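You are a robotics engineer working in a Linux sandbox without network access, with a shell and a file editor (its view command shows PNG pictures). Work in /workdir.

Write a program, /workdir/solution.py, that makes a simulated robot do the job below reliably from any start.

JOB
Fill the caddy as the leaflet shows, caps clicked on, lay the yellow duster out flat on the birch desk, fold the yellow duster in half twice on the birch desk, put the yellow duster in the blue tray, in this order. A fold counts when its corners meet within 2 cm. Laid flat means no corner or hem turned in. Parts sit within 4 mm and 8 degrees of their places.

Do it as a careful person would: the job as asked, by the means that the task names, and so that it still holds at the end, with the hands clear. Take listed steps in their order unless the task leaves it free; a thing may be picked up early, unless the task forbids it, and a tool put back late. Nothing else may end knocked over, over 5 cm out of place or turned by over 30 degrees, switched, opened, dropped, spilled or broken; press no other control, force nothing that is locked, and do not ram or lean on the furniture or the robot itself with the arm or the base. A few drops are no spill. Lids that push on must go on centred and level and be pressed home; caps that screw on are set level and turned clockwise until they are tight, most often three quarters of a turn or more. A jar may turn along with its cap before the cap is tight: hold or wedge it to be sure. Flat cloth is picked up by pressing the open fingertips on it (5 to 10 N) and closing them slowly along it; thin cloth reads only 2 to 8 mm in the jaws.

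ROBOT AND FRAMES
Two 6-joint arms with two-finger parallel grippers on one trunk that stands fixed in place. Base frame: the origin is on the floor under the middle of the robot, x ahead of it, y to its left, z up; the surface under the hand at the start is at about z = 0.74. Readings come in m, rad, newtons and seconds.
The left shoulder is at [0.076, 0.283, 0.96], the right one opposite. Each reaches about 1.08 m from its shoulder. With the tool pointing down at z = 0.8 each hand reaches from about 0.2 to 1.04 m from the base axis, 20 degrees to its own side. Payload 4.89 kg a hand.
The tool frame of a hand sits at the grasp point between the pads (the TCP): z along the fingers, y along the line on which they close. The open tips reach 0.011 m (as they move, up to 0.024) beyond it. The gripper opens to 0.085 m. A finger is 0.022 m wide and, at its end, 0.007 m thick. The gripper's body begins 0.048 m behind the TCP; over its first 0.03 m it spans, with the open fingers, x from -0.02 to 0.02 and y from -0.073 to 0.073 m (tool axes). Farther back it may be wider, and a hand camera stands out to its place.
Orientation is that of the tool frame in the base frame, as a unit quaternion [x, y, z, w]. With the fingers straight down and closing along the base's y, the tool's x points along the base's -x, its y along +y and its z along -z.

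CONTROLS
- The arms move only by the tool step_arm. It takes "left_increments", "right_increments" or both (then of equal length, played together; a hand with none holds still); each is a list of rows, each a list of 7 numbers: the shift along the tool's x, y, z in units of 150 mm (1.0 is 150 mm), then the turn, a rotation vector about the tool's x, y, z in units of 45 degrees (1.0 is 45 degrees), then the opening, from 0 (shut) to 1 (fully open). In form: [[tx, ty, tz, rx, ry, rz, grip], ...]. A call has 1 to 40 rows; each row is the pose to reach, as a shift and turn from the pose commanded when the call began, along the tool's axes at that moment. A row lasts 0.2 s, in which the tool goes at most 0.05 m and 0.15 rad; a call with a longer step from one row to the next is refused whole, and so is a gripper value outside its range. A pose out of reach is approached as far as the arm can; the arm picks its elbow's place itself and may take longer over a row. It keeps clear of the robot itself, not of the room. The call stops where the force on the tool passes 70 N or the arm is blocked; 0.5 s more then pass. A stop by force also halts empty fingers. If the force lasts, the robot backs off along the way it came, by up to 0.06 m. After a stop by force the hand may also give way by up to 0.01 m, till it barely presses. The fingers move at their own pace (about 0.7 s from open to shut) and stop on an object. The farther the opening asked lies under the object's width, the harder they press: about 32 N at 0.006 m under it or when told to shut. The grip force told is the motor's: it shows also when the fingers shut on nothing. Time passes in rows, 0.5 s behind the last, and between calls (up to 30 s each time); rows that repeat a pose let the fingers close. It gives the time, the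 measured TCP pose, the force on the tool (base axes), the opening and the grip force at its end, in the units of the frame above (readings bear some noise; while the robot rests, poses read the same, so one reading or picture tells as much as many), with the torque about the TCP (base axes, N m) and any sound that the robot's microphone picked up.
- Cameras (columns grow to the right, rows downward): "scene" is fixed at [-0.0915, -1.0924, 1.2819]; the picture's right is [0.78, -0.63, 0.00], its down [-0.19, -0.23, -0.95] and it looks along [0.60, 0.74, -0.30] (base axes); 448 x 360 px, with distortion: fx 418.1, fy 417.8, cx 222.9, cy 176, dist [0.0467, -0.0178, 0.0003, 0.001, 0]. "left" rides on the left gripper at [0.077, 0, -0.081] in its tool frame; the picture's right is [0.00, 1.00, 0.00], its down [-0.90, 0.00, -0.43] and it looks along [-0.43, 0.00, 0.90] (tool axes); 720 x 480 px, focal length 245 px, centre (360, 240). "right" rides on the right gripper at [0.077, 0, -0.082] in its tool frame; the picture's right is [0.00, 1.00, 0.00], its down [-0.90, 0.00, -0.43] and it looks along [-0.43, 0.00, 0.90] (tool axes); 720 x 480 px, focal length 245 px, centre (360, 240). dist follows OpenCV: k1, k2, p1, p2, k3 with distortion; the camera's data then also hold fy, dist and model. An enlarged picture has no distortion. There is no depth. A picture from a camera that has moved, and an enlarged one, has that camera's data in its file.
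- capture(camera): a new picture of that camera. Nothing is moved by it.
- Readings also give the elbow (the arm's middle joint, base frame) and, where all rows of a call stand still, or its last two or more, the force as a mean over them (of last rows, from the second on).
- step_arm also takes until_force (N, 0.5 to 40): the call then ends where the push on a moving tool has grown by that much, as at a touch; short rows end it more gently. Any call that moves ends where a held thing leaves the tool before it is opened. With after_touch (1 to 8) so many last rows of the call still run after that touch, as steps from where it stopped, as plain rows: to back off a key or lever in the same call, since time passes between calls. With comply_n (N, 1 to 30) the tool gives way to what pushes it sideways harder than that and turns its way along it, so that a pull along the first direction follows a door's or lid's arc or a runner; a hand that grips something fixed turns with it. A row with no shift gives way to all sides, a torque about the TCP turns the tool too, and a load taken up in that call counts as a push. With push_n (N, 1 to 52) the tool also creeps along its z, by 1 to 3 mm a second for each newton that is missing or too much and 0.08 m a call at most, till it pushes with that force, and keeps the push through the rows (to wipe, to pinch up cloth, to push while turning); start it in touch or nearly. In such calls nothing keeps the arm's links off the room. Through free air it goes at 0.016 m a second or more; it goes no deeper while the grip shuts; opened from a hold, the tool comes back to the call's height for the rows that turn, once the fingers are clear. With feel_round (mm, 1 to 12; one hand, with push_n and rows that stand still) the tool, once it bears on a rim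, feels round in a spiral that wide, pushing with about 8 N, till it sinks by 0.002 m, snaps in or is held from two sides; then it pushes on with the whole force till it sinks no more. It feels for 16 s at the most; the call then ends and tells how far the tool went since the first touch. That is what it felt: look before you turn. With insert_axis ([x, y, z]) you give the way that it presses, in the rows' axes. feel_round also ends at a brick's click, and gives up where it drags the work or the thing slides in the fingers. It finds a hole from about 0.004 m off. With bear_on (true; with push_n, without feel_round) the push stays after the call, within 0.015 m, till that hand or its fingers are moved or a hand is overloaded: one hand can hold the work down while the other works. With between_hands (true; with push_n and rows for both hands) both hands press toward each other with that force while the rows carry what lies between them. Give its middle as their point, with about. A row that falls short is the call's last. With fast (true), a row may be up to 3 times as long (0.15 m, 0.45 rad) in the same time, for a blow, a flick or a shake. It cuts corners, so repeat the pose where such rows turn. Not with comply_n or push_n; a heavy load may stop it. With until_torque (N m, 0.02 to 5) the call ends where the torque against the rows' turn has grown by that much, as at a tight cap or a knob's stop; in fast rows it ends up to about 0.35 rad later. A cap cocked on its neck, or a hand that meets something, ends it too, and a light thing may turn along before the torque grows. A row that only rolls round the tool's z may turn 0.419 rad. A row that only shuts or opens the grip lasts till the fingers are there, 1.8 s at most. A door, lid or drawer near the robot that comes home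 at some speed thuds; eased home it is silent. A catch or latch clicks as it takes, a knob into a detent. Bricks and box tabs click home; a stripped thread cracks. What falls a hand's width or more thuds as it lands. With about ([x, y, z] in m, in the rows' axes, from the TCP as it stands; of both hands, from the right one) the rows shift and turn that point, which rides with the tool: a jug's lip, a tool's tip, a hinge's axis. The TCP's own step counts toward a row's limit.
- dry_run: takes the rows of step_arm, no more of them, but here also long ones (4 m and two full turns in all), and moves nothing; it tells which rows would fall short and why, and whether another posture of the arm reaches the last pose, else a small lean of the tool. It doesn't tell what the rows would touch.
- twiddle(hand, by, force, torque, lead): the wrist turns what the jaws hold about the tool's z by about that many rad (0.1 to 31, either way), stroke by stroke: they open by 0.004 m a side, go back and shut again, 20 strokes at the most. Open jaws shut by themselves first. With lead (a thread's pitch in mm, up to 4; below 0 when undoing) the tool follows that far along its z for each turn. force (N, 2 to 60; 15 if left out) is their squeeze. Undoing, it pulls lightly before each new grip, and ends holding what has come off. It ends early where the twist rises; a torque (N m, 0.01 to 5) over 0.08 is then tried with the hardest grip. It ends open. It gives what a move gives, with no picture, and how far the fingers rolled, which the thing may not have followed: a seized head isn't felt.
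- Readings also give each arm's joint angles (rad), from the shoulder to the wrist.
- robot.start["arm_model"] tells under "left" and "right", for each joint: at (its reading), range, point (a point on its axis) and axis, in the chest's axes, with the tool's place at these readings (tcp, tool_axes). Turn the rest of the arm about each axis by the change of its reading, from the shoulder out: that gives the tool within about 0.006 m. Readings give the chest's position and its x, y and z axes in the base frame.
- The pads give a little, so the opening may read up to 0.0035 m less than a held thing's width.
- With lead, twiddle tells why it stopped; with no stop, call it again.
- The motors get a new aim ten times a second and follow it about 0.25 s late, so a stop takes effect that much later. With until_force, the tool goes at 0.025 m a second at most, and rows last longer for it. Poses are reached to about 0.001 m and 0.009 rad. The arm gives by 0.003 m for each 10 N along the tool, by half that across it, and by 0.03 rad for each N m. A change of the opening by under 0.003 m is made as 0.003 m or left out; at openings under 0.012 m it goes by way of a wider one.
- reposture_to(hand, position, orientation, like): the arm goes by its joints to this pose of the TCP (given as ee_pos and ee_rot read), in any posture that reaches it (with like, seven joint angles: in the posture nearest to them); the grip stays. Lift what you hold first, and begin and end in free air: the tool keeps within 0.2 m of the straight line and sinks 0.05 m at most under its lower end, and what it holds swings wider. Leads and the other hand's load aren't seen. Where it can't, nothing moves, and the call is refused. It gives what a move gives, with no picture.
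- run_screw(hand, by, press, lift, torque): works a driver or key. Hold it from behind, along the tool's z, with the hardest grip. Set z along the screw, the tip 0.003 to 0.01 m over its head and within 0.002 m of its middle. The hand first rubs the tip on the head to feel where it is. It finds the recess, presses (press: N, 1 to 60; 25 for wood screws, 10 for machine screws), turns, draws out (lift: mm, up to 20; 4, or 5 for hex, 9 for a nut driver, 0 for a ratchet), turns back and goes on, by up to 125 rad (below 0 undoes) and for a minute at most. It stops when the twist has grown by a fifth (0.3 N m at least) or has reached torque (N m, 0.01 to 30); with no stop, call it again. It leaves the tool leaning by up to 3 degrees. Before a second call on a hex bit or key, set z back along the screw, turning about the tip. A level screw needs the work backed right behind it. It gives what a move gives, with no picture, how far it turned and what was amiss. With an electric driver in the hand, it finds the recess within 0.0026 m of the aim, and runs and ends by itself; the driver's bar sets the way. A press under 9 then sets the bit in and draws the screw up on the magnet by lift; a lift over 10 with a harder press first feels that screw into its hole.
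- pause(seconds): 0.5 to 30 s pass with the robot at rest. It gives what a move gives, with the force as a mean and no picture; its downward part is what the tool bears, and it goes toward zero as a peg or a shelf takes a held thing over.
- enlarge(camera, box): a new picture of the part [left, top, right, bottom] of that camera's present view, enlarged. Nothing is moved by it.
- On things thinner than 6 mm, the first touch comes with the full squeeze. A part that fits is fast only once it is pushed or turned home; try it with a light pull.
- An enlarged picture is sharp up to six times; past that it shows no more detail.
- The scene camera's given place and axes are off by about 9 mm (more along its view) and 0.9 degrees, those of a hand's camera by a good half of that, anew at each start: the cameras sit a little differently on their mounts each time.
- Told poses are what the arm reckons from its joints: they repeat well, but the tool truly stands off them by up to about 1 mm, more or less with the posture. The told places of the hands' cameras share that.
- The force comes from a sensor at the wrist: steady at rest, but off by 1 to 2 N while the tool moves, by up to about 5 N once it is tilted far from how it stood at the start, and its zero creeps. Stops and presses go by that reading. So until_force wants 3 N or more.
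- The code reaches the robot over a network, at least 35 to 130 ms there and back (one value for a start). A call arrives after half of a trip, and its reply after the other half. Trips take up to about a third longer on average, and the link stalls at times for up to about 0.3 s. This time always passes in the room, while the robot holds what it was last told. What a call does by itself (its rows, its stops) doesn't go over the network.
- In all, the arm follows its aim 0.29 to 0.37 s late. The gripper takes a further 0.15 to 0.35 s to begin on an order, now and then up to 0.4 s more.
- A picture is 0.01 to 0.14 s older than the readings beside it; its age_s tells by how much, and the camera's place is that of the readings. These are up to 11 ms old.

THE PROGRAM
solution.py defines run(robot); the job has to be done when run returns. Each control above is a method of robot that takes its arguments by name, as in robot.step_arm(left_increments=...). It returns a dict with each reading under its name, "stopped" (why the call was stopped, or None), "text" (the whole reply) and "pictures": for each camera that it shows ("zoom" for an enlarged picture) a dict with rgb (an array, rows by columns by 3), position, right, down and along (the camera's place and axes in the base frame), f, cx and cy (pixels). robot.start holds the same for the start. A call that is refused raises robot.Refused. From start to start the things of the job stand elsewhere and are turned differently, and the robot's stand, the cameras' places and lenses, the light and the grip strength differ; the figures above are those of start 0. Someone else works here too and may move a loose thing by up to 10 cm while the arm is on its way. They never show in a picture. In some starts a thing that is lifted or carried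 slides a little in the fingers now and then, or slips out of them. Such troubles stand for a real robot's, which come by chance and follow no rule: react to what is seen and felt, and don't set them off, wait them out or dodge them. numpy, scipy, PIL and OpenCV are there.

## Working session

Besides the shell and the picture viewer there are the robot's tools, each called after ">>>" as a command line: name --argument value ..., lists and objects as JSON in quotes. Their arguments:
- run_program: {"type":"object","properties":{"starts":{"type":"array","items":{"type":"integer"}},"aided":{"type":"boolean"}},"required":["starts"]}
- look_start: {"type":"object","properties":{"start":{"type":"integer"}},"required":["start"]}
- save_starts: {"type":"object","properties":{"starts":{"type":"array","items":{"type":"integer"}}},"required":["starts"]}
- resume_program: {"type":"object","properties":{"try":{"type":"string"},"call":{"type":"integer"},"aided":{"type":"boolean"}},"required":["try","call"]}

Start 0 reads:
t: 0.0
left_ee_pos: [0.518, 0.3379, 1.0887]
left_ee_rot: [0.001, 1.0, 0.001, 0.0]
left_contact_force: [0.0, 0.0, 0.0]
left_torque: [0.0, 0.0, 0.0]
left_opening: 0.0852
left_grasp_force: 0.2
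left_joint angles: [-0.113, -0.101, 0.0, 1.805, 1.705, 1.573, -0.115]
left_elbow: [0.0179, 0.408, 1.383]
right_ee_pos: [0.5569, -0.0641, 1.0666]
right_ee_rot: [0.004, 1.0, 0.001, 0.001]
right_contact_force: [0.0, 0.0, 0.0]
right_torque: [0.0, 0.0, 0.0]
right_opening: 0.0852
right_grasp_force: 0.2
right_joint angles: [0.4, 0.258, 0.0, 1.471, 1.731, 1.569, 0.407]
right_elbow: [0.157, -0.371, 1.3711]
chest position: [0.0001, -0.0001, 0.9601]
chest axes: [[1.0, 0.0, 0.0], [0.0, 1.0, 0.0], [0.0, 0.0, 1.0]]
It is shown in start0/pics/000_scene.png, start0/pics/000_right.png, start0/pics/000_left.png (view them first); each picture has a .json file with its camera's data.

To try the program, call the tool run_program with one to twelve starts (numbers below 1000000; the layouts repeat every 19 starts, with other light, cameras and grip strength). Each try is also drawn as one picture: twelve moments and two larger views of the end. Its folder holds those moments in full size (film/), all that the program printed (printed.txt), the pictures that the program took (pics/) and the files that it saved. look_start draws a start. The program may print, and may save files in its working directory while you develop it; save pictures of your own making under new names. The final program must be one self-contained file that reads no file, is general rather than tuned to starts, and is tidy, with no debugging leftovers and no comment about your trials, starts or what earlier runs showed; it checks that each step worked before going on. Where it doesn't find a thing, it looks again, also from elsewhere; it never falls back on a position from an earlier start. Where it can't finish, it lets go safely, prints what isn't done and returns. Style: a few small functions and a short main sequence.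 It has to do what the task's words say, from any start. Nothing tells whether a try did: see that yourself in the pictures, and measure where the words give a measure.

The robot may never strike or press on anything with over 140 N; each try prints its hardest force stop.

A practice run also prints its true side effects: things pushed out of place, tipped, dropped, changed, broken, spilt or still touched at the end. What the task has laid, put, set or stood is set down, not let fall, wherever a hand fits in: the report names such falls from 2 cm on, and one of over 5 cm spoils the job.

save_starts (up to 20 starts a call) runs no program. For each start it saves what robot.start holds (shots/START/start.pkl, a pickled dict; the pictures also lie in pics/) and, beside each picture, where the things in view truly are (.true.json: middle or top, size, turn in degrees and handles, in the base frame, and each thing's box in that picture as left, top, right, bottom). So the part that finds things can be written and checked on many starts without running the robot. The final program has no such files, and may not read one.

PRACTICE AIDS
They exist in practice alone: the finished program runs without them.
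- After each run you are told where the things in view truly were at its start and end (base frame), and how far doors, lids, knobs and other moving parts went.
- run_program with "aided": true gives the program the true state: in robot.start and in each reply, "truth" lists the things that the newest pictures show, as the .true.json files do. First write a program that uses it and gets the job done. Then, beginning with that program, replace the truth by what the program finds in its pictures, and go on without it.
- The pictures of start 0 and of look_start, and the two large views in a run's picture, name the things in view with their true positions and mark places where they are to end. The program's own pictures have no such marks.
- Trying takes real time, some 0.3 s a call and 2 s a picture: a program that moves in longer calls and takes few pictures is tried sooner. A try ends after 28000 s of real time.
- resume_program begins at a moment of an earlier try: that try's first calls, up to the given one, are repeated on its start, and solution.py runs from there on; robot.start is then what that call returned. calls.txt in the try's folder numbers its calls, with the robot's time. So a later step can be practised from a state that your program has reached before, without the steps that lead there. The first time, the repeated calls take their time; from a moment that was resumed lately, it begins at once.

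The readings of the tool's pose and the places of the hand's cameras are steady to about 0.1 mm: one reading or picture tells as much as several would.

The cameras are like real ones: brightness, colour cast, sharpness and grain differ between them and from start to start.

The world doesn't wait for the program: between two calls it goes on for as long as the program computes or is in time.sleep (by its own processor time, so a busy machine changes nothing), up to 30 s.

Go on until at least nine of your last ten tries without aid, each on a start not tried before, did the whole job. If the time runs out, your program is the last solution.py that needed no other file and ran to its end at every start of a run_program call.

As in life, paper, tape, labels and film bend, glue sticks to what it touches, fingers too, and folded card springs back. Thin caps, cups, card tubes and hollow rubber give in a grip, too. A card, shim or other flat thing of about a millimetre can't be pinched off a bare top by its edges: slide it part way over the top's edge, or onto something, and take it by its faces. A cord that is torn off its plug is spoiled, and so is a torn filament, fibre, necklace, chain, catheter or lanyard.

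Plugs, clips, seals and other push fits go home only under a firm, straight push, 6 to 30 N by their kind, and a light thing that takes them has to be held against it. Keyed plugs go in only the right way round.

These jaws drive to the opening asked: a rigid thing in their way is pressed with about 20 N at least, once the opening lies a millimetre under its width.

```bash
cd /workdir; ls -laR . | head -50; cat start0/pics/*.json; nproc; free -g; python3 -V
```

```text
.:
total 16
drwxr-xr-x  4 agent agent 4096 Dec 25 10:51 .
drwxr-xr-x 22 root  root  4096 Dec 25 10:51 ..
drwxr-xr-x  2 agent agent 4096 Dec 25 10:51 pics
drwxr-xr-x  3 agent agent 4096 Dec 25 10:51 start0

./pics:
total 8
drwxr-xr-x 2 agent agent 4096 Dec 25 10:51 .
drwxr-xr-x 4 agent agent 4096 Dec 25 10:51 ..

./start0:
total 12
drwxr-xr-x 3 agent agent 4096 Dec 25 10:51 .
drwxr-xr-x 4 agent agent 4096 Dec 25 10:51 ..
drwxr-xr-x 2 agent agent 4096 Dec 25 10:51 pics

./start0/pics:
total 1140
drwxr-xr-x 2 agent agent   4096 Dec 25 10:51 .
drwxr-xr-x 3 agent agent   4096 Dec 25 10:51 ..
-rw-r--r-- 1 agent agent    194 Jan  1  1970 000_left.json
-rw-r--r-- 1 agent agent 472485 Jan  1  1970 000_left.png
-rw-r--r-- 1 agent agent    195 Jan  1  1970 000_right.json
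-rw-r--r-- 1 agent agent 407174 Jan  1  1970 000_right.png
-rw-r--r-- 1 agent agent    277 Jan  1  1970 000_scene.json
-rw-r--r-- 1 agent agent 258576 Jan  1  1970 000_scene.png
{"position": [0.4401, 0.3375, 1.17], "right": [-0.0001, 1.0, 0.0028], "down": [0.9035, -0.0011, 0.4286], "along": [0.4286, 0.0025, -0.9035], "f": 245.4, "cx": 360.0, "cy": 240.0, "age_s": 0.031}{"position": [0.4791, -0.0629, 1.1487], "right": [0.0053, 1.0, 0.0028], "down": [0.9031, -0.006, 0.4293], "along": [0.4293, 0.0003, -0.9031], "f": 245.4, "cx": 360.0, "cy": 240.0, "age_s": 0.031}{"position": [-0.0915, -1.0924, 1.2819], "right": [0.7755, -0.6314, 0.0], "down": [-0.1909, -0.2345, -0.9532], "along": [0.6018, 0.7392, -0.3024], "f": 418.1, "cx": 222.9, "cy": 176.0, "fy": 417.8, "dist": [0.0467, -0.0178, 0.0003, 0.001, 0], "model": "radial", "age_s": 0.026}2
               total        used        free      shared  buff/cache   available
Mem:               3           0           3           0           0           3
Swap:              0           0           0
Python 3.13.15
```

View /workdir/start0/pics/000_scene.png

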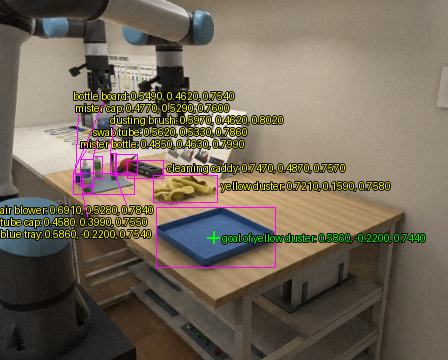

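View /workdir/start0/pics/000_right.png

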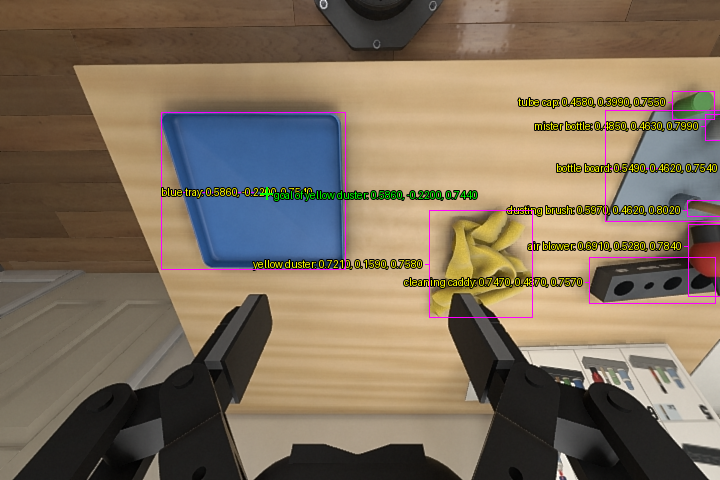

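View /workdir/start0/pics/000_left.png

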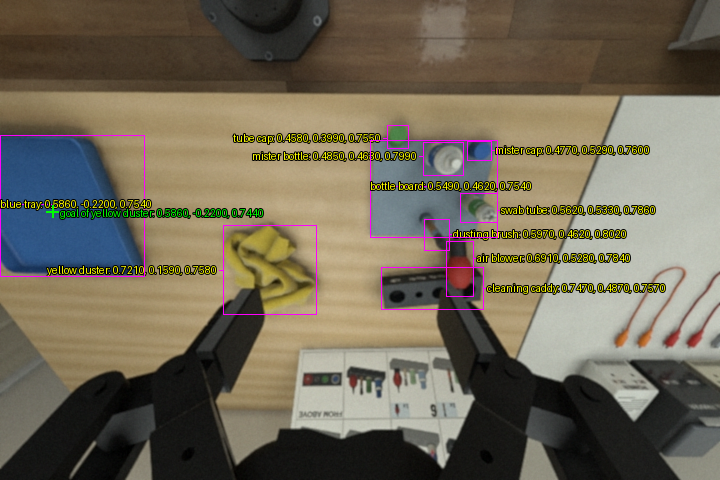

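>>> save_starts --starts '[0,1,2,3,4,5,6,7,8,9,10,11,12,13,14,15,16,17,18]'

```text
shots/0: start.pkl, pics/000_scene.true.json, pics/000_right.true.json, pics/000_left.true.json
shots/1: start.pkl, pics/000_scene.true.json, pics/000_right.true.json, pics/000_left.true.json
shots/2: start.pkl, pics/000_scene.true.json, pics/000_right.true.json, pics/000_left.true.json
shots/3: start.pkl, pics/000_scene.true.json, pics/000_right.true.json, pics/000_left.true.json
shots/4: start.pkl, pics/000_scene.true.json, pics/000_right.true.json, pics/000_left.true.json
shots/5: start.pkl, pics/000_scene.true.json, pics/000_right.true.json, pics/000_left.true.json
shots/6: start.pkl, pics/000_scene.true.json, pics/000_right.true.json, pics/000_left.true.json
shots/7: start.pkl, pics/000_scene.true.json, pics/000_right.true.json, pics/000_left.true.json
shots/8: start.pkl, pics/000_scene.true.json, pics/000_right.true.json, pics/000_left.true.json
shots/9: start.pkl, pics/000_scene.true.json, pics/000_right.true.json, pics/000_left.true.json
shots/10: start.pkl, pics/000_scene.true.json, pics/000_right.true.json, pics/000_left.true.json
shots/11: start.pkl, pics/000_scene.true.json, pics/000_right.true.json, pics/000_left.true.json
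shots/12: start.pkl, pics/000_scene.true.json, pics/000_right.true.json, pics/000_left.true.json
shots/13: start.pkl, pics/000_scene.true.json, pics/000_right.true.json, pics/000_left.true.json
shots/14: start.pkl, pics/000_scene.true.json, pics/000_right.true.json, pics/000_left.true.json
shots/15: start.pkl, pics/000_scene.true.json, pics/000_right.true.json, pics/000_left.true.json
shots/16: start.pkl, pics/000_scene.true.json, pics/000_right.true.json, pics/000_left.true.json
shots/17: start.pkl, pics/000_scene.true.json, pics/000_right.true.json, pics/000_left.true.json
shots/18: start.pkl, pics/000_scene.true.json, pics/000_right.true.json, pics/000_left.true.json
```

```bash
cd /workdir; ls -R shots/0; cat shots/0/pics/000_left.true.json; echo; python3 -c "
import pickle
s=pickle.load(open('shots/0/start.pkl','rb'))
for k,v in s.items():
    if k=='pictures':
        for c,p in v.items(): print(c,{a:(b if a!='rgb' else b.shape) for a,b in p.items()})
    else: print(k,':',v)
"; pip list 2>/dev/null
```

```text
shots/0:
pics
start.pkl

shots/0/pics:
000_left.json
000_left.png
000_left.true.json
000_right.json
000_right.png
000_right.true.json
000_scene.json
000_scene.png
000_scene.true.json
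{"time_s": 0.0, "things": [{"name": "cleaning caddy", "centre": [0.747, 0.487, 0.757], "size": [0.196, 0.06, 0.034], "yaw": -83.0, "tilt": 0, "foot_top_z": [0.74, 0.774], "box": [381, 267, 483, 309]}, {"name": "mister bottle", "centre": [0.485, 0.463, 0.799], "size": [0.037, 0.037, 0.106], "yaw": -169.0, "tilt": 0, "foot_top_z": [0.746, 0.852], "box": [423, 142, 463, 175]}, {"name": "swab tube", "centre": [0.562, 0.533, 0.786], "size": [0.027, 0.027, 0.081], "yaw": -172.0, "tilt": 0, "foot_top_z": [0.746, 0.827], "box": [460, 193, 497, 222]}, {"name": "dusting brush", "centre": [0.597, 0.462, 0.802], "size": [0.018, 0.018, 0.112], "yaw": -90.0, "tilt": 0, "foot_top_z": [0.746, 0.858], "box": [424, 219, 449, 250]}, {"name": "air blower", "centre": [0.691, 0.528, 0.784], "size": [0.047, 0.047, 0.118], "yaw": 111.0, "tilt": 57, "foot_top_z": [0.725, 0.843], "box": [446, 241, 473, 296]}, {"name": "mister cap", "centre": [0.477, 0.529, 0.76], "size": [0.026, 0.026, 0.028], "yaw": -55.0, "tilt": 0, "foot_top_z": [0.746, 0.774], "box": [467, 141, 491, 160]}, {"name": "tube cap", "centre": [0.458, 0.399, 0.755], "size": [0.029, 0.029, 0.022], "yaw": -103.0, "tilt": 21, "foot_top_z": [0.739, 0.772], "box": [387, 125, 408, 148]}, {"name": "yellow duster", "centre": [0.721, 0.159, 0.758], "corners": [[0.61, 0.173, 0.753], [0.637, 0.092, 0.757], [0.834, 0.077, 0.742], [0.784, 0.23, 0.749]], "top_z": 0.808, "own_corners": [[0.677, 0.141, 0.741], [0.635, 0.211, 0.764], [0.811, 0.152, 0.744], [0.834, 0.077, 0.742]], "lies_open": 0.21, "box": [223, 225, 316, 314]}, {"name": "blue tray", "top": [0.586, -0.22, 0.744], "size": [0.246, 0.246], "yaw": -91.0}, {"name": "blue tray", "centre": [0.586, -0.22, 0.754], "size": [0.252, 0.252, 0.028], "yaw": -91.0, "tilt": 0, "foot_top_z": [0.74, 0.768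], "box": [0, 135, 144, 276]}, {"name": "bottle board", "centre": [0.549, 0.462, 0.754], "size": [0.2, 0.17, 0.028], "yaw": -90.0, "tilt": 0, "foot_top_z": [0.74, 0.768], "box": [370, 140, 497, 237]}]}
stopped : None
text : t: 0.0
left_ee_pos: [0.518, 0.3379, 1.0887]
left_ee_rot: [0.001, 1.0, 0.001, 0.0]
left_contact_force: [0.0, 0.0, 0.0]
left_torque: [0.0, 0.0, 0.0]
left_opening: 0.0852
left_grasp_force: 0.2
left_joint angles: [-0.113, -0.101, 0.0, 1.805, 1.705, 1.573, -0.115]
left_elbow: [0.0179, 0.408, 1.383]
right_ee_pos: [0.5569, -0.0641, 1.0666]
right_ee_rot: [0.004, 1.0, 0.001, 0.001]
right_contact_force: [0.0, 0.0, 0.0]
right_torque: [0.0, 0.0, 0.0]
right_opening: 0.0852
right_grasp_force: 0.2
right_joint angles: [0.4, 0.258, 0.0, 1.471, 1.731, 1.569, 0.407]
right_elbow: [0.157, -0.371, 1.3711]
chest position: [0.0001, -0.0001, 0.9601]
chest axes: [[1.0, 0.0, 0.0], [0.0, 1.0, 0.0], [0.0, 0.0, 1.0]]
t : 0.0
left_ee_pos : [0.518, 0.3379, 1.0887]
left_ee_rot : [0.001, 1.0, 0.001, 0.0]
left_contact_force : [0.0, 0.0, 0.0]
left_torque : [0.0, 0.0, 0.0]
left_opening : 0.0852
left_grasp_force : 0.2
left_joint angles : [-0.113, -0.101, 0.0, 1.805, 1.705, 1.573, -0.115]
left_elbow : [0.0179, 0.408, 1.383]
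right_ee_pos : [0.5569, -0.0641, 1.0666]
right_ee_rot : [0.004, 1.0, 0.001, 0.001]
right_contact_force : [0.0, 0.0, 0.0]
right_torque : [0.0, 0.0, 0.0]
right_opening : 0.0852
right_grasp_force : 0.2
right_joint angles : [0.4, 0.258, 0.0, 1.471, 1.731, 1.569, 0.407]
right_elbow : [0.157, -0.371, 1.3711]
chest position : [0.0001, -0.0001, 0.9601]
chest axes : [[1.0, 0.0, 0.0], [0.0, 1.0, 0.0], [0.0, 0.0, 1.0]]
scene {'position': array([-0.0915, -1.0924,  1.2819]), 'right': array([ 0.7755, -0.6314,  0.    ]), 'down': array([-0.1909, -0.2345, -0.9532]), 'along': array([ 0.6018,  0.7392, -0.3024]), 'f': 418.1, 'cx': 222.9, 'cy': 176.0, 'fy': 417.8, 'dist': array([ 0.0467, -0.0178,  0.0003,  0.001 ,  0.    ]), 'model': 'radial', 'age_s': 0.026, 'rgb': (360, 448, 3)}
right {'position': array([ 0.4791, -0.0629,  1.1487]), 'right': array([0.0053, 1.    , 0.0028]), 'down': array([ 0.9031, -0.006 ,  0.4293]), 'along': array([ 4.293e-01,  3.000e-04, -9.031e-01]), 'f': 245.4, 'cx': 360.0, 'cy': 240.0, 'age_s': 0.031, 'rgb': (480, 720, 3)}
left {'position': array([0.4401, 0.3375, 1.17  ]), 'right': array([-1.0e-04,  1.0e+00,  2.8e-03]), 'down': array([ 0.9035, -0.0011,  0.4286]), 'along': array([ 0.4286,  0.0025, -0.9035]), 'f': 245.4, 'cx': 360.0, 'cy': 240.0, 'age_s': 0.031, 'rgb': (480, 720, 3)}
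arm_model : {'left': {'at': [-0.11345, -0.10088, 0.0, 1.80484, 1.70431, 1.57341, -0.11432], 'range': [[-2.96706, 2.96706], [-1.65806, 1.95477], [0.0, 0.0], [0.03491, 2.86234], [-1.15192, 4.76475], [-2.96706, 2.96706], [-3.05433, 3.05433]], 'point': [[0.06, 0.42, 0.0], [0.0756, 0.2829, 0.0], [0.0756, 0.2829, 0.0], [0.0183, 0.4082, 0.4228], [0.4043, 0.4522, 0.3708], [0.4187, 0.326, 0.3708], [0.5181, 0.3376, 0.2708]], 'axis': [[0.0, 0.0, -1.0], [-0.1133, 0.9936, 0.0], [0.0, 0.0, 0.0], [-0.1133, 0.9936, 0.0], [0.1133, -0.9936, 0.0], [0.9936, 0.1133, 0.0003], [0.0, -0.0026, 1.0]], 'slides': [False, False, False, False, False, False, False], 'tcp': [0.5181, 0.338, 0.1288], 'tool_axes': [[-1.0, 0.0009, 0.0], [0.0009, 1.0, 0.0026], [0.0, 0.0026, -1.0]]}, 'right': {'at': [0.39951, 0.25866, 0.0, 1.47166, 1.73224, 1.56888, 0.40596], 'range': [[-2.96706, 2.96706], [-1.65806, 1.95477], [0.0, 0.0], [0.03491, 2.86234], [-1.15192, 4.76475], [-2.96706, 2.96706], [-3.05433, 3.05433]], 'point': [[0.06, -0.42, 0.0], [0.0063, -0.2929, 0.0], [0.0063, -0.2929, 0.0], [0.1574, -0.3713, 0.4109], [0.514, -0.2207, 0.3486], [0.4646, -0.1037, 0.3486], [0.5568, -0.0646, 0.2488]], 'axis': [[0.0, 0.0, 1.0], [-0.389, 0.9212, 0.0], [0.0, 0.0, 0.0], [-0.389, 0.9212, 0.0], [0.389, -0.9212, 0.0], [-0.9212, -0.389, -0.0018], [0.0009, 0.0025, -1.0]], 'slides': [False, False, False, False, False, False, False], 'tcp': [0.5569, -0.0642, 0.1067], 'tool_axes': [[-1.0, 0.0065, -0.0009], [0.0065, 1.0, 0.0025], [0.0009, 0.0025, -1.0]]}}
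```

```bash
cd /workdir; mkdir -p tools view; cat > tools/truth.py <<'E'
import json,sys,glob,pickle
for s in range(19):
    seen={}
    for c in ['left','right','scene']:
        for t in json.load(open(f'shots/{s}/pics/000_{c}.true.json'))['things']:
            k=t['name']+('_top' if 'top' in t else '')
            seen.setdefault(k,t)
    st=pickle.load(open(f'shots/{s}/start.pkl','rb'))
    print('==',s, st['left_ee_pos'], st['right_ee_pos'], st['chest position'])
    for k,t in seen.items():
        if 'corners' in t: print('  ',k,t['centre'],t['top_z'],t['lies_open'])
        elif 'top' in t: pass
        else: print('  ',k,t['centre'],t['size'],t['yaw'],t['tilt'],t['foot_top_z'])
E
python3 tools/truth.py
```

```text
== 0 [0.518, 0.3379, 1.0887] [0.5569, -0.0641, 1.0666] [0.0001, -0.0001, 0.9601]
   cleaning caddy [0.747, 0.487, 0.757] [0.196, 0.06, 0.034] -83.0 0 [0.74, 0.774]
   mister bottle [0.485, 0.463, 0.799] [0.037, 0.037, 0.106] -169.0 0 [0.746, 0.852]
   swab tube [0.562, 0.533, 0.786] [0.027, 0.027, 0.081] -172.0 0 [0.746, 0.827]
   dusting brush [0.597, 0.462, 0.802] [0.018, 0.018, 0.112] -90.0 0 [0.746, 0.858]
   air blower [0.691, 0.528, 0.784] [0.047, 0.047, 0.118] 111.0 57 [0.725, 0.843]
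   mister cap [0.477, 0.529, 0.76] [0.026, 0.026, 0.028] -55.0 0 [0.746, 0.774]
   tube cap [0.458, 0.399, 0.755] [0.029, 0.029, 0.022] -103.0 21 [0.739, 0.772]
   yellow duster [0.721, 0.159, 0.758] 0.808 0.21
   blue tray [0.586, -0.22, 0.754] [0.252, 0.252, 0.028] -91.0 0 [0.74, 0.768]
   bottle board [0.549, 0.462, 0.754] [0.2, 0.17, 0.028] -90.0 0 [0.74, 0.768]
== 1 [0.496, 0.3311, 1.0537] [0.5531, -0.0923, 1.0027] [0.0001, 0.0002, 0.9599]
   cleaning caddy [0.796, 0.475, 0.757] [0.196, 0.06, 0.034] -72.0 0 [0.74, 0.774]
   mister bottle [0.634, 0.56, 0.799] [0.037, 0.037, 0.106] 68.0 0 [0.746, 0.852]
   swab tube [0.689, 0.523, 0.786] [0.027, 0.027, 0.081] -56.0 0 [0.746, 0.827]
   dusting brush [0.657, 0.469, 0.802] [0.018, 0.018, 0.112] -92.0 0 [0.746, 0.858]
   air blower [0.537, 0.572, 0.805] [0.047, 0.047, 0.118] -168.0 0 [0.746, 0.864]
   mister cap [0.675, 0.427, 0.76] [0.026, 0.026, 0.028] -66.0 0 [0.746, 0.774]
   tube cap [0.573, 0.367, 0.756] [0.029, 0.029, 0.022] -76.0 24 [0.739, 0.773]
   yellow duster [0.79, 0.14, 0.76] 0.809 0.24
   blue tray [0.68, -0.245, 0.754] [0.252, 0.252, 0.028] -88.0 0 [0.74, 0.768]
   bottle board [0.609, 0.471, 0.754] [0.2, 0.17, 0.028] -92.0 0 [0.74, 0.768]
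== 2 [0.556, 0.2348, 1.0214] [0.5402, -0.1487, 1.0248] [-0.0001, -0.0001, 0.9598]
   cleaning caddy [0.714, 0.375, 0.757] [0.196, 0.06, 0.034] -91.0 0 [0.74, 0.774]
   mister bottle [0.553, 0.541, 0.759] [0.037, 0.037, 0.106] 3.0 90 [0.735, 0.783]
   swab tube [0.559, 0.375, 0.786] [0.027, 0.027, 0.081] -78.0 0 [0.746, 0.827]
   dusting brush [0.597, 0.362, 0.802] [0.018, 0.018, 0.112] -90.0 0 [0.746, 0.858]
   air blower [0.505, 0.296, 0.805] [0.047, 0.047, 0.118] -90.0 0 [0.746, 0.864]
   mister cap [0.488, 0.411, 0.76] [0.026, 0.026, 0.028] -157.0 0 [0.746, 0.774]
   tube cap [0.468, 0.359, 0.757] [0.029, 0.029, 0.022] -62.0 0 [0.746, 0.768]
   yellow duster [0.645, 0.056, 0.758] 0.8 0.21
   bottle board [0.549, 0.362, 0.754] [0.2, 0.17, 0.028] -90.0 0 [0.74, 0.768]
   blue tray [0.658, -0.371, 0.754] [0.252, 0.252, 0.028] -119.0 0 [0.74, 0.768]
== 3 [0.5059, 0.2421, 1.0377] [0.5512, -0.1009, 0.9967] [0.0001, 0.0001, 0.96]
   cleaning caddy [0.741, 0.479, 0.757] [0.196, 0.06, 0.034] -107.0 0 [0.74, 0.774]
   mister bottle [0.449, 0.586, 0.759] [0.037, 0.037, 0.106] 180.0 90 [0.733, 0.785]
   swab tube [0.597, 0.491, 0.786] [0.027, 0.027, 0.081] 134.0 0 [0.746, 0.827]
   dusting brush [0.592, 0.41, 0.802] [0.018, 0.018, 0.112] -91.0 0 [0.746, 0.858]
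   air blower [0.462, 0.315, 0.805] [0.047, 0.047, 0.118] 16.0 0 [0.746, 0.864]
   mister cap [0.52, 0.437, 0.76] [0.026, 0.026, 0.028] 81.0 0 [0.746, 0.774]
   tube cap [0.467, 0.408, 0.757] [0.029, 0.029, 0.022] -17.0 0 [0.746, 0.768]
   yellow duster [0.657, 0.102, 0.759] 0.804 0.22
   blue tray [0.652, -0.296, 0.754] [0.252, 0.252, 0.028] -69.0 0 [0.74, 0.768]
   bottle board [0.544, 0.411, 0.754] [0.2, 0.17, 0.028] -91.0 0 [0.74, 0.768]
== 4 [0.5231, 0.3097, 1.0236] [0.5382, -0.1578, 1.0128] [0.0002, -0.0, 0.9599]
   cleaning caddy [0.754, 0.46, 0.757] [0.196, 0.06, 0.034] -87.0 0 [0.74, 0.774]
   mister bottle [0.583, 0.513, 0.799] [0.037, 0.037, 0.106] -31.0 0 [0.746, 0.852]
   swab tube [0.525, 0.44, 0.786] [0.027, 0.027, 0.081] 86.0 0 [0.746, 0.827]
   dusting brush [0.596, 0.413, 0.802] [0.018, 0.018, 0.112] -93.0 0 [0.746, 0.858]
   air blower [0.502, 0.327, 0.805] [0.047, 0.047, 0.118] 85.0 0 [0.746, 0.864]
   mister cap [0.451, 0.425, 0.757] [0.026, 0.026, 0.028] 98.0 16 [0.739, 0.775]
   tube cap [0.511, 0.524, 0.755] [0.029, 0.029, 0.022] 24.0 21 [0.738, 0.772]
   yellow duster [0.727, 0.098, 0.76] 0.797 0.23
   bottle board [0.548, 0.416, 0.754] [0.2, 0.17, 0.028] -93.0 0 [0.74, 0.768]
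   blue tray [0.598, -0.281, 0.754] [0.252, 0.252, 0.028] -97.0 0 [0.74, 0.768]
== 5 [0.5867, 0.293, 0.9908] [0.6567, -0.2032, 0.9928] [0.0001, -0.0001, 0.9599]
   cleaning caddy [0.732, 0.457, 0.757] [0.196, 0.06, 0.034] -76.0 0 [0.74, 0.774]
   mister bottle [0.69, 0.358, 0.773] [0.037, 0.037, 0.106] 84.0 72 [0.737, 0.809]
   swab tube [0.544, 0.493, 0.786] [0.027, 0.027, 0.081] 141.0 0 [0.746, 0.827]
   dusting brush [0.591, 0.414, 0.802] [0.018, 0.018, 0.112] -90.0 0 [0.746, 0.858]
   air blower [0.56, 0.24, 0.763] [0.047, 0.047, 0.118] -173.0 85 [0.725, 0.801]
   mister cap [0.452, 0.513, 0.757] [0.026, 0.026, 0.028] -88.0 18 [0.738, 0.776]
   tube cap [0.484, 0.444, 0.757] [0.029, 0.029, 0.022] 83.0 0 [0.746, 0.768]
   yellow duster [0.704, 0.097, 0.758] 0.804 0.25
   blue tray [0.563, -0.268, 0.754] [0.252, 0.252, 0.028] -97.0 0 [0.74, 0.768]
   bottle board [0.543, 0.414, 0.754] [0.2, 0.17, 0.028] -90.0 0 [0.74, 0.768]
   caddy leaflet [0.981, 0.31, 0.873] [0.42, 0.193, 0.265] -103.0 0 [0.74, 1.005]
== 6 [0.6478, 0.4086, 1.0567] [0.6087, -0.1819, 1.0348] [0.0, -0.0, 0.9598]
   cleaning caddy [0.758, 0.46, 0.757] [0.196, 0.06, 0.034] 112.0 0 [0.74, 0.774]
   mister bottle [0.703, 0.37, 0.759] [0.037, 0.037, 0.106] 88.0 90 [0.733, 0.785]
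   swab tube [0.553, 0.512, 0.754] [0.027, 0.027, 0.081] -173.0 90 [0.736, 0.771]
   dusting brush [0.597, 0.362, 0.802] [0.018, 0.018, 0.112] -90.0 0 [0.746, 0.858]
   air blower [0.474, 0.311, 0.805] [0.047, 0.047, 0.118] -14.0 0 [0.746, 0.864]
   mister cap [0.53, 0.446, 0.76] [0.026, 0.026, 0.028] -17.0 0 [0.746, 0.774]
   tube cap [0.481, 0.375, 0.757] [0.029, 0.029, 0.022] -70.0 0 [0.746, 0.768]
   yellow duster [0.724, 0.045, 0.76] 0.807 0.22
   blue tray [0.559, -0.325, 0.754] [0.252, 0.252, 0.028] -89.0 0 [0.74, 0.768]
   bottle board [0.549, 0.362, 0.754] [0.2, 0.17, 0.028] -90.0 0 [0.74, 0.768]
== 7 [0.6923, 0.4055, 1.0462] [0.5282, -0.1895, 1.0125] [0.0001, -0.0002, 0.9598]
   cleaning caddy [0.778, 0.483, 0.757] [0.196, 0.06, 0.034] 82.0 0 [0.74, 0.774]
   mister bottle [0.633, 0.352, 0.799] [0.037, 0.037, 0.106] -88.0 0 [0.746, 0.852]
   swab tube [0.588, 0.4, 0.786] [0.027, 0.027, 0.081] -148.0 0 [0.746, 0.827]
   dusting brush [0.631, 0.418, 0.802] [0.018, 0.018, 0.112] -88.0 0 [0.746, 0.858]
   air blower [0.508, 0.354, 0.805] [0.047, 0.047, 0.118] 151.0 0 [0.746, 0.864]
   mister cap [0.603, 0.48, 0.76] [0.026, 0.026, 0.028] -17.0 0 [0.746, 0.774]
   tube cap [0.528, 0.459, 0.757] [0.029, 0.029, 0.022] -33.0 0 [0.746, 0.768]
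   yellow duster [0.747, 0.082, 0.762] 0.811 0.2
   bottle board [0.583, 0.416, 0.754] [0.2, 0.17, 0.028] -88.0 0 [0.74, 0.768]
   blue tray [0.677, -0.312, 0.754] [0.252, 0.252, 0.028] -98.0 0 [0.74, 0.768]
   caddy leaflet [1.058, 0.318, 0.873] [0.42, 0.193, 0.265] -106.0 0 [0.74, 1.005]
== 8 [0.5493, 0.3874, 1.0728] [0.6016, -0.1569, 1.025] [0.0, 0.0002, 0.96]
   cleaning caddy [0.741, 0.424, 0.757] [0.196, 0.06, 0.034] -99.0 0 [0.74, 0.774]
   mister bottle [0.592, 0.502, 0.799] [0.037, 0.037, 0.106] -19.0 0 [0.746, 0.852]
   swab tube [0.555, 0.403, 0.786] [0.027, 0.027, 0.081] -135.0 0 [0.746, 0.827]
   dusting brush [0.597, 0.412, 0.802] [0.018, 0.018, 0.112] -90.0 0 [0.746, 0.858]
   air blower [0.505, 0.346, 0.805] [0.047, 0.047, 0.118] -90.0 0 [0.746, 0.864]
   mister cap [0.481, 0.536, 0.753] [0.026, 0.026, 0.028] -14.0 89 [0.736, 0.769]
   tube cap [0.646, 0.419, 0.754] [0.029, 0.029, 0.022] 15.0 15 [0.739, 0.769]
   yellow duster [0.71, 0.111, 0.757] 0.806 0.27
   blue tray [0.625, -0.309, 0.754] [0.252, 0.252, 0.028] -80.0 0 [0.74, 0.768]
   bottle board [0.549, 0.412, 0.754] [0.2, 0.17, 0.028] -90.0 0 [0.74, 0.768]
== 9 [0.5734, 0.4316, 1.028] [0.5412, -0.1462, 1.0429] [-0.0, -0.0002, 0.9599]
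   cleaning caddy [0.732, 0.553, 0.757] [0.196, 0.06, 0.034] -86.0 0 [0.74, 0.774]
   mister bottle [0.551, 0.519, 0.799] [0.037, 0.037, 0.106] -154.0 0 [0.746, 0.852]
   swab tube [0.494, 0.512, 0.786] [0.027, 0.027, 0.081] -96.0 0 [0.746, 0.827]
   dusting brush [0.594, 0.47, 0.802] [0.018, 0.018, 0.112] -87.0 0 [0.746, 0.858]
   air blower [0.498, 0.291, 0.763] [0.047, 0.047, 0.118] -176.0 85 [0.725, 0.801]
   mister cap [0.457, 0.565, 0.757] [0.026, 0.026, 0.028] -24.0 19 [0.739, 0.776]
   tube cap [0.542, 0.404, 0.757] [0.029, 0.029, 0.022] -18.0 0 [0.746, 0.768]
   yellow duster [0.639, 0.152, 0.759] 0.801 0.21
   bottle board [0.546, 0.467, 0.754] [0.2, 0.17, 0.028] -87.0 0 [0.74, 0.768]
   blue tray [0.588, -0.255, 0.754] [0.252, 0.252, 0.028] -68.0 0 [0.74, 0.768]
== 10 [0.6669, 0.3139, 1.0547] [0.6419, -0.3437, 1.0623] [-0.0001, 0.0001, 0.9601]
   cleaning caddy [0.795, 0.317, 0.757] [0.196, 0.06, 0.034] -61.0 0 [0.74, 0.774]
   mister bottle [0.647, 0.246, 0.799] [0.037, 0.037, 0.106] -90.0 0 [0.746, 0.852]
   swab tube [0.627, 0.35, 0.786] [0.027, 0.027, 0.081] -4.0 0 [0.746, 0.827]
   dusting brush [0.647, 0.312, 0.802] [0.018, 0.018, 0.112] -90.0 0 [0.746, 0.858]
   air blower [0.53, 0.251, 0.805] [0.047, 0.047, 0.118] 28.0 0 [0.746, 0.864]
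   mister cap [0.605, 0.398, 0.76] [0.026, 0.026, 0.028] 3.0 0 [0.746, 0.774]
   tube cap [0.518, 0.413, 0.755] [0.029, 0.029, 0.022] -18.0 18 [0.738, 0.772]
   yellow duster [0.685, -0.008, 0.758] 0.798 0.23
   bottle board [0.599, 0.312, 0.754] [0.2, 0.17, 0.028] -90.0 0 [0.74, 0.768]
   blue tray [0.624, -0.38, 0.754] [0.252, 0.252, 0.028] -88.0 0 [0.74, 0.768]
   caddy leaflet [1.04, 0.296, 0.873] [0.42, 0.193, 0.265] -79.0 0 [0.74, 1.005]
== 11 [0.6028, 0.3572, 1.096] [0.5569, -0.0656, 1.0128] [0.0001, 0.0001, 0.96]
   cleaning caddy [0.734, 0.475, 0.757] [0.196, 0.06, 0.034] -109.0 0 [0.74, 0.774]
   mister bottle [0.577, 0.399, 0.799] [0.037, 0.037, 0.106] -86.0 0 [0.746, 0.852]
   swab tube [0.598, 0.542, 0.786] [0.027, 0.027, 0.081] 33.0 0 [0.746, 0.827]
   dusting brush [0.573, 0.465, 0.802] [0.018, 0.018, 0.112] -86.0 0 [0.746, 0.858]
   air blower [0.474, 0.386, 0.805] [0.047, 0.047, 0.118] -53.0 0 [0.746, 0.864]
   mister cap [0.473, 0.524, 0.76] [0.026, 0.026, 0.028] -86.0 0 [0.746, 0.774]
   tube cap [0.477, 0.458, 0.757] [0.029, 0.029, 0.022] -86.0 0 [0.746, 0.768]
   yellow duster [0.726, 0.153, 0.759] 0.807 0.21
   blue tray [0.598, -0.232, 0.754] [0.252, 0.252, 0.028] -95.0 0 [0.74, 0.768]
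   bottle board [0.525, 0.461, 0.754] [0.2, 0.17, 0.028] -86.0 0 [0.74, 0.768]
== 12 [0.6505, 0.3549, 1.0227] [0.5306, -0.1818, 1.0036] [0.0001, -0.0, 0.9602]
   cleaning caddy [0.735, 0.439, 0.757] [0.196, 0.06, 0.034] -67.0 0 [0.74, 0.774]
   mister bottle [0.58, 0.345, 0.799] [0.037, 0.037, 0.106] -85.0 0 [0.746, 0.852]
   swab tube [0.599, 0.498, 0.786] [0.027, 0.027, 0.081] 39.0 0 [0.746, 0.827]
   dusting brush [0.574, 0.411, 0.802] [0.018, 0.018, 0.112] -85.0 0 [0.746, 0.858]
   air blower [0.538, 0.476, 0.805] [0.047, 0.047, 0.118] 102.0 0 [0.746, 0.864]
   mister cap [0.493, 0.323, 0.76] [0.026, 0.026, 0.028] -165.0 0 [0.746, 0.774]
   tube cap [0.495, 0.387, 0.757] [0.029, 0.029, 0.022] 82.0 0 [0.746, 0.768]
   yellow duster [0.669, 0.114, 0.76] 0.812 0.21
   blue tray [0.604, -0.276, 0.754] [0.252, 0.252, 0.028] -80.0 0 [0.74, 0.768]
   bottle board [0.526, 0.406, 0.754] [0.2, 0.17, 0.028] -85.0 0 [0.74, 0.768]
   caddy leaflet [1.04, 0.338, 0.873] [0.42, 0.193, 0.265] -86.0 0 [0.74, 1.005]
== 13 [0.6354, 0.4836, 1.0766] [0.6703, -0.1906, 1.0261] [0.0, -0.0002, 0.9599]
   cleaning caddy [0.732, 0.481, 0.757] [0.196, 0.06, 0.034] 58.0 0 [0.74, 0.774]
   mister bottle [0.587, 0.346, 0.799] [0.037, 0.037, 0.106] -88.0 0 [0.746, 0.852]
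   swab tube [0.593, 0.453, 0.786] [0.027, 0.027, 0.081] 33.0 0 [0.746, 0.827]
   dusting brush [0.585, 0.412, 0.802] [0.018, 0.018, 0.112] -88.0 0 [0.746, 0.858]
   air blower [0.495, 0.343, 0.805] [0.047, 0.047, 0.118] -88.0 0 [0.746, 0.864]
   mister cap [0.457, 0.49, 0.76] [0.026, 0.026, 0.028] 128.0 0 [0.746, 0.774]
   tube cap [0.518, 0.499, 0.757] [0.029, 0.029, 0.022] 64.0 0 [0.746, 0.768]
   yellow duster [0.688, 0.093, 0.756] 0.796 0.28
   blue tray [0.629, -0.307, 0.754] [0.252, 0.252, 0.028] -107.0 0 [0.74, 0.768]
   bottle board [0.537, 0.41, 0.754] [0.2, 0.17, 0.028] -88.0 0 [0.74, 0.768]
   caddy leaflet [0.982, 0.403, 0.873] [0.42, 0.193, 0.265] -73.0 0 [0.74, 1.005]
== 14 [0.5705, 0.3601, 1.0766] [0.5534, -0.0918, 1.028] [0.0001, -0.0001, 0.9599]
   cleaning caddy [0.735, 0.507, 0.757] [0.196, 0.06, 0.034] -50.0 0 [0.74, 0.774]
   mister bottle [0.599, 0.501, 0.799] [0.037, 0.037, 0.106] 136.0 0 [0.746, 0.852]
   swab tube [0.519, 0.506, 0.786] [0.027, 0.027, 0.081] -45.0 0 [0.746, 0.827]
   dusting brush [0.591, 0.413, 0.802] [0.018, 0.018, 0.112] -90.0 0 [0.746, 0.858]
   air blower [0.612, 0.363, 0.805] [0.047, 0.047, 0.118] 179.0 0 [0.746, 0.864]
   mister cap [0.543, 0.415, 0.76] [0.026, 0.026, 0.028] 114.0 0 [0.746, 0.774]
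   tube cap [0.495, 0.413, 0.757] [0.029, 0.029, 0.022] -90.0 0 [0.746, 0.768]
   yellow duster [0.688, 0.111, 0.758] 0.801 0.24
   bottle board [0.543, 0.413, 0.754] [0.2, 0.17, 0.028] -90.0 0 [0.74, 0.768]
   blue tray [0.622, -0.282, 0.754] [0.252, 0.252, 0.028] -78.0 0 [0.74, 0.768]
== 15 [0.6852, 0.3084, 0.9975] [0.6284, -0.2101, 1.0077] [0.0001, -0.0001, 0.96]
   cleaning caddy [0.736, 0.446, 0.757] [0.196, 0.06, 0.034] 54.0 0 [0.74, 0.774]
   mister bottle [0.705, 0.307, 0.758] [0.037, 0.037, 0.106] -92.0 90 [0.732, 0.784]
   swab tube [0.529, 0.411, 0.786] [0.027, 0.027, 0.081] 111.0 0 [0.746, 0.827]
   dusting brush [0.597, 0.362, 0.802] [0.018, 0.018, 0.112] -90.0 0 [0.746, 0.858]
   air blower [0.48, 0.183, 0.763] [0.047, 0.047, 0.118] 173.0 85 [0.725, 0.801]
   mister cap [0.516, 0.471, 0.757] [0.026, 0.026, 0.028] 172.0 20 [0.739, 0.776]
   tube cap [0.456, 0.347, 0.755] [0.029, 0.029, 0.022] 154.0 18 [0.738, 0.771]
   yellow duster [0.657, 0.053, 0.76] 0.807 0.22
   bottle board [0.549, 0.362, 0.754] [0.2, 0.17, 0.028] -90.0 0 [0.74, 0.768]
   blue tray [0.562, -0.341, 0.754] [0.252, 0.252, 0.028] -89.0 0 [0.74, 0.768]
   caddy leaflet [1.057, 0.274, 0.873] [0.42, 0.193, 0.265] -82.0 0 [0.74, 1.005]
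== 16 [0.655, 0.3223, 1.0458] [0.6032, -0.2421, 1.0981] [0.0001, 0.0001, 0.96]
   cleaning caddy [0.799, 0.459, 0.757] [0.196, 0.06, 0.034] 72.0 0 [0.74, 0.774]
   mister bottle [0.667, 0.418, 0.799] [0.037, 0.037, 0.106] -95.0 0 [0.746, 0.852]
   swab tube [0.575, 0.449, 0.786] [0.027, 0.027, 0.081] -28.0 0 [0.746, 0.827]
   dusting brush [0.647, 0.362, 0.802] [0.018, 0.018, 0.112] -90.0 0 [0.746, 0.858]
   air blower [0.522, 0.272, 0.805] [0.047, 0.047, 0.118] -118.0 0 [0.746, 0.864]
   mister cap [0.484, 0.41, 0.753] [0.026, 0.026, 0.028] 91.0 90 [0.737, 0.768]
   tube cap [0.608, 0.372, 0.757] [0.029, 0.029, 0.022] -70.0 0 [0.746, 0.768]
   yellow duster [0.73, 0.032, 0.758] 0.803 0.24
   bottle board [0.599, 0.362, 0.754] [0.2, 0.17, 0.028] -90.0 0 [0.74, 0.768]
   blue tray [0.715, -0.394, 0.754] [0.252, 0.252, 0.028] -88.0 0 [0.74, 0.768]
   caddy leaflet [1.049, 0.341, 0.873] [0.42, 0.193, 0.265] -87.0 0 [0.74, 1.005]
== 17 [0.6778, 0.4245, 1.0481] [0.5304, -0.1809, 1.0852] [-0.0002, 0.0, 0.96]
   cleaning caddy [0.708, 0.496, 0.757] [0.196, 0.06, 0.034] 96.0 0 [0.74, 0.774]
   mister bottle [0.597, 0.346, 0.799] [0.037, 0.037, 0.106] -90.0 0 [0.746, 0.852]
   swab tube [0.556, 0.496, 0.786] [0.027, 0.027, 0.081] 115.0 0 [0.746, 0.827]
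   dusting brush [0.597, 0.412, 0.802] [0.018, 0.018, 0.112] -90.0 0 [0.746, 0.858]
   air blower [0.505, 0.346, 0.805] [0.047, 0.047, 0.118] -90.0 0 [0.746, 0.864]
   mister cap [0.453, 0.525, 0.753] [0.026, 0.026, 0.028] 47.0 89 [0.736, 0.769]
   tube cap [0.453, 0.452, 0.754] [0.029, 0.029, 0.022] -175.0 15 [0.74, 0.769]
   yellow duster [0.708, 0.087, 0.758] 0.803 0.24
   bottle board [0.549, 0.412, 0.754] [0.2, 0.17, 0.028] -90.0 0 [0.74, 0.768]
   blue tray [0.639, -0.334, 0.754] [0.252, 0.252, 0.028] -91.0 0 [0.74, 0.768]
   caddy leaflet [1.004, 0.405, 0.873] [0.42, 0.193, 0.265] -79.0 0 [0.74, 1.005]
== 18 [0.565, 0.2902, 1.0792] [0.5441, -0.2578, 1.0015] [0.0001, -0.0001, 0.96]
   cleaning caddy [0.736, 0.378, 0.757] [0.196, 0.06, 0.034] -98.0 0 [0.74, 0.774]
   mister bottle [0.614, 0.319, 0.799] [0.037, 0.037, 0.106] -9.0 0 [0.746, 0.852]
   swab tube [0.651, 0.471, 0.753] [0.027, 0.027, 0.081] 97.0 90 [0.734, 0.772]
   dusting brush [0.581, 0.364, 0.802] [0.018, 0.018, 0.112] -82.0 0 [0.746, 0.858]
   air blower [0.466, 0.255, 0.805] [0.047, 0.047, 0.118] -129.0 0 [0.746, 0.864]
   mister cap [0.539, 0.434, 0.76] [0.026, 0.026, 0.028] -11.0 0 [0.746, 0.774]
   tube cap [0.486, 0.351, 0.757] [0.029, 0.029, 0.022] -82.0 0 [0.746, 0.768]
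   yellow duster [0.714, 0.064, 0.759] 0.804 0.21
   blue tray [0.646, -0.368, 0.754] [0.252, 0.252, 0.028] -88.0 0 [0.74, 0.768]
   bottle board [0.534, 0.358, 0.754] [0.2, 0.17, 0.028] -82.0 0 [0.74, 0.768]
```

```bash
cd /workdir; cat > tools/mont.py <<'E'
import sys,cv2,numpy as np
def mont(files,out,cols=3,scale=1.0,labels=None):
    ims=[]
    for i,f in enumerate(files):
        im=cv2.imread(f) if isinstance(f,str) else f.copy()
        im=cv2.resize(im,None,fx=scale,fy=scale,interpolation=cv2.INTER_AREA if scale<1 else cv2.INTER_CUBIC)
        lab=labels[i] if labels else (f[-28:] if isinstance(f,str) else str(i))
        cv2.putText(im,lab,(4,14),cv2.FONT_HERSHEY_SIMPLEX,0.45,(0,0,0),3);cv2.putText(im,lab,(4,14),cv2.FONT_HERSHEY_SIMPLEX,0.45,(255,255,255),1)
        ims.append(im)
    h=max(i.shape[0] for i in ims);w=max(i.shape[1] for i in ims)
    rows=(len(ims)+cols-1)//cols
    M=np.zeros((rows*h,cols*w,3),np.uint8)
    for i,im in enumerate(ims):
        M[i//cols*h:i//cols*h+im.shape[0],i%cols*w:i%cols*w+im.shape[1]]=im
    cv2.imwrite(out,M)
if __name__=='__main__':
    mont(sys.argv[4:],sys.argv[1],int(sys.argv[2]),float(sys.argv[3]))
E
python3 tools/mont.py view/a.png 4 1 $(for i in 0 1 2 3 4 5 6 7 8 9 10 11; do echo shots/$i/pics/000_scene.png; done)
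```

```text
(no output)
```

View /workdir/view/a.png

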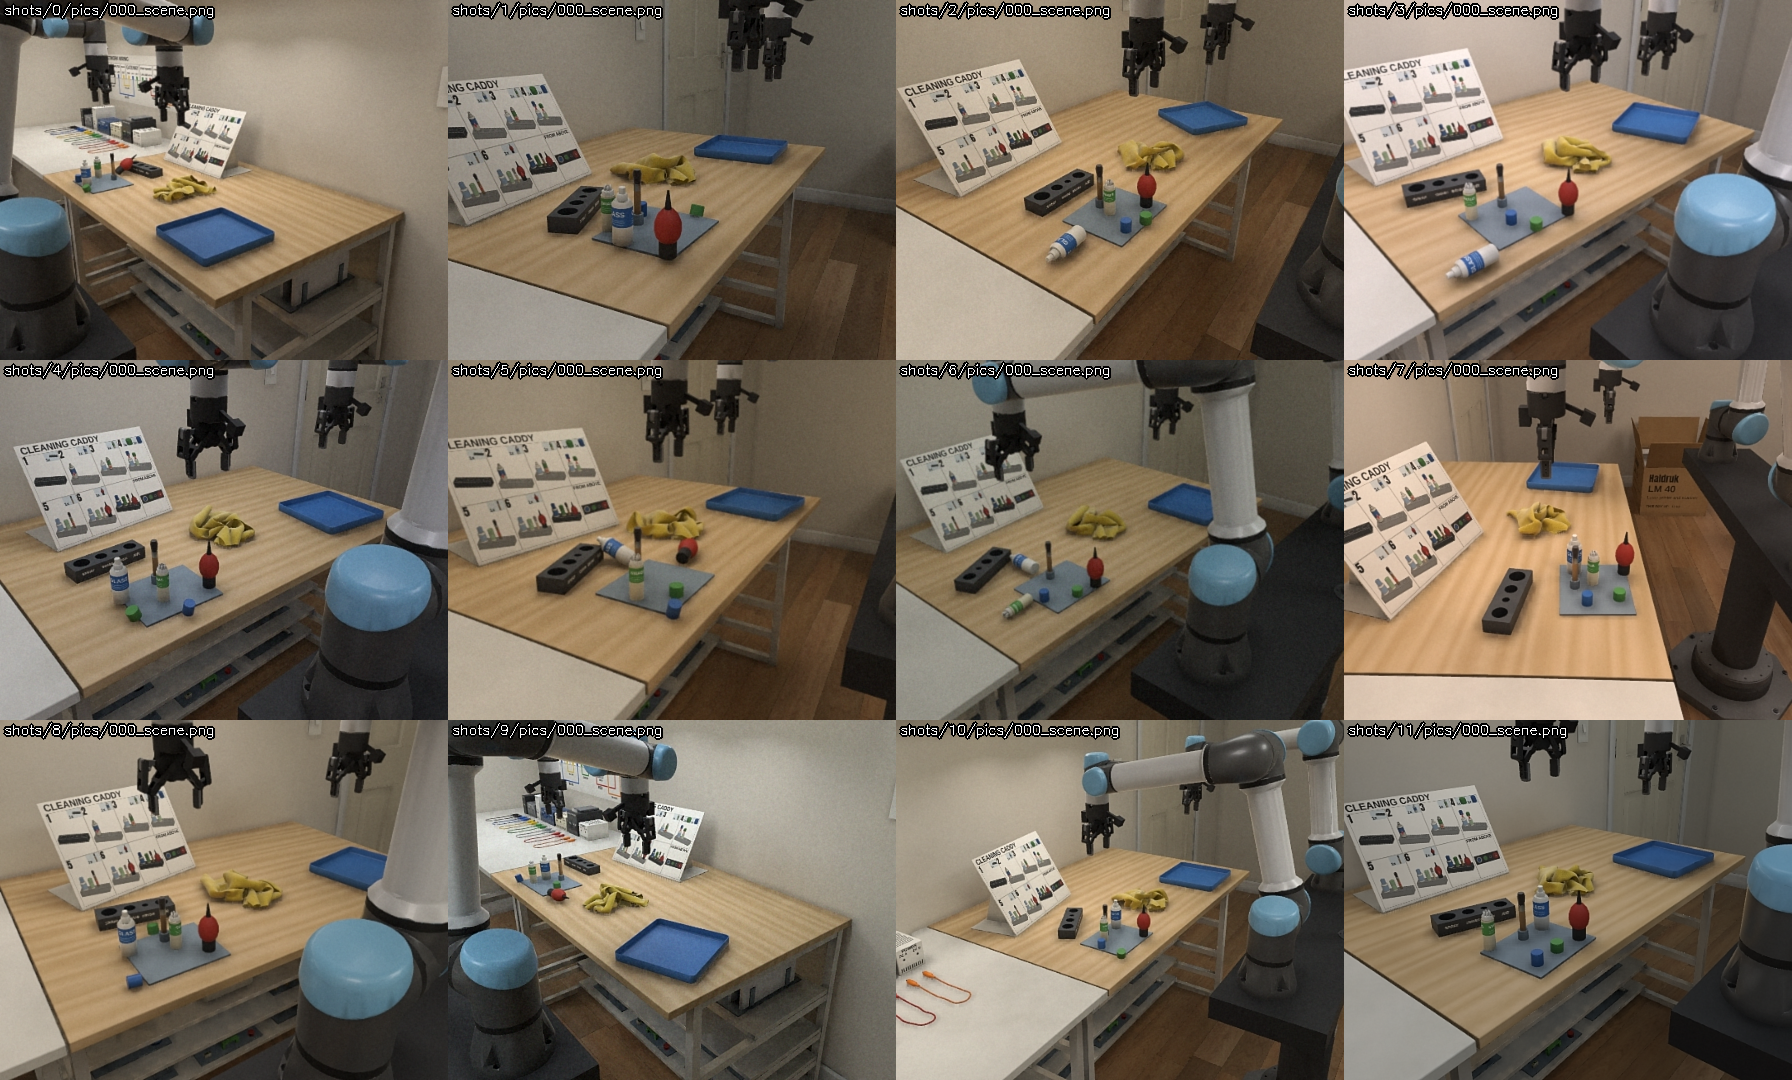

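```bash
cd /workdir; python3 tools/mont.py view/a.png 3 0.9 $(for i in 0 1 2 3 4 5 6 7 8; do echo shots/$i/pics/000_left.png; done);  python3 tools/mont.py view/b.png 3 0.9 $(for i in 9 10 11 12 13 14 15 16 17 18; do echo shots/$i/pics/000_left.png; done)
```

```text
(no output)
```

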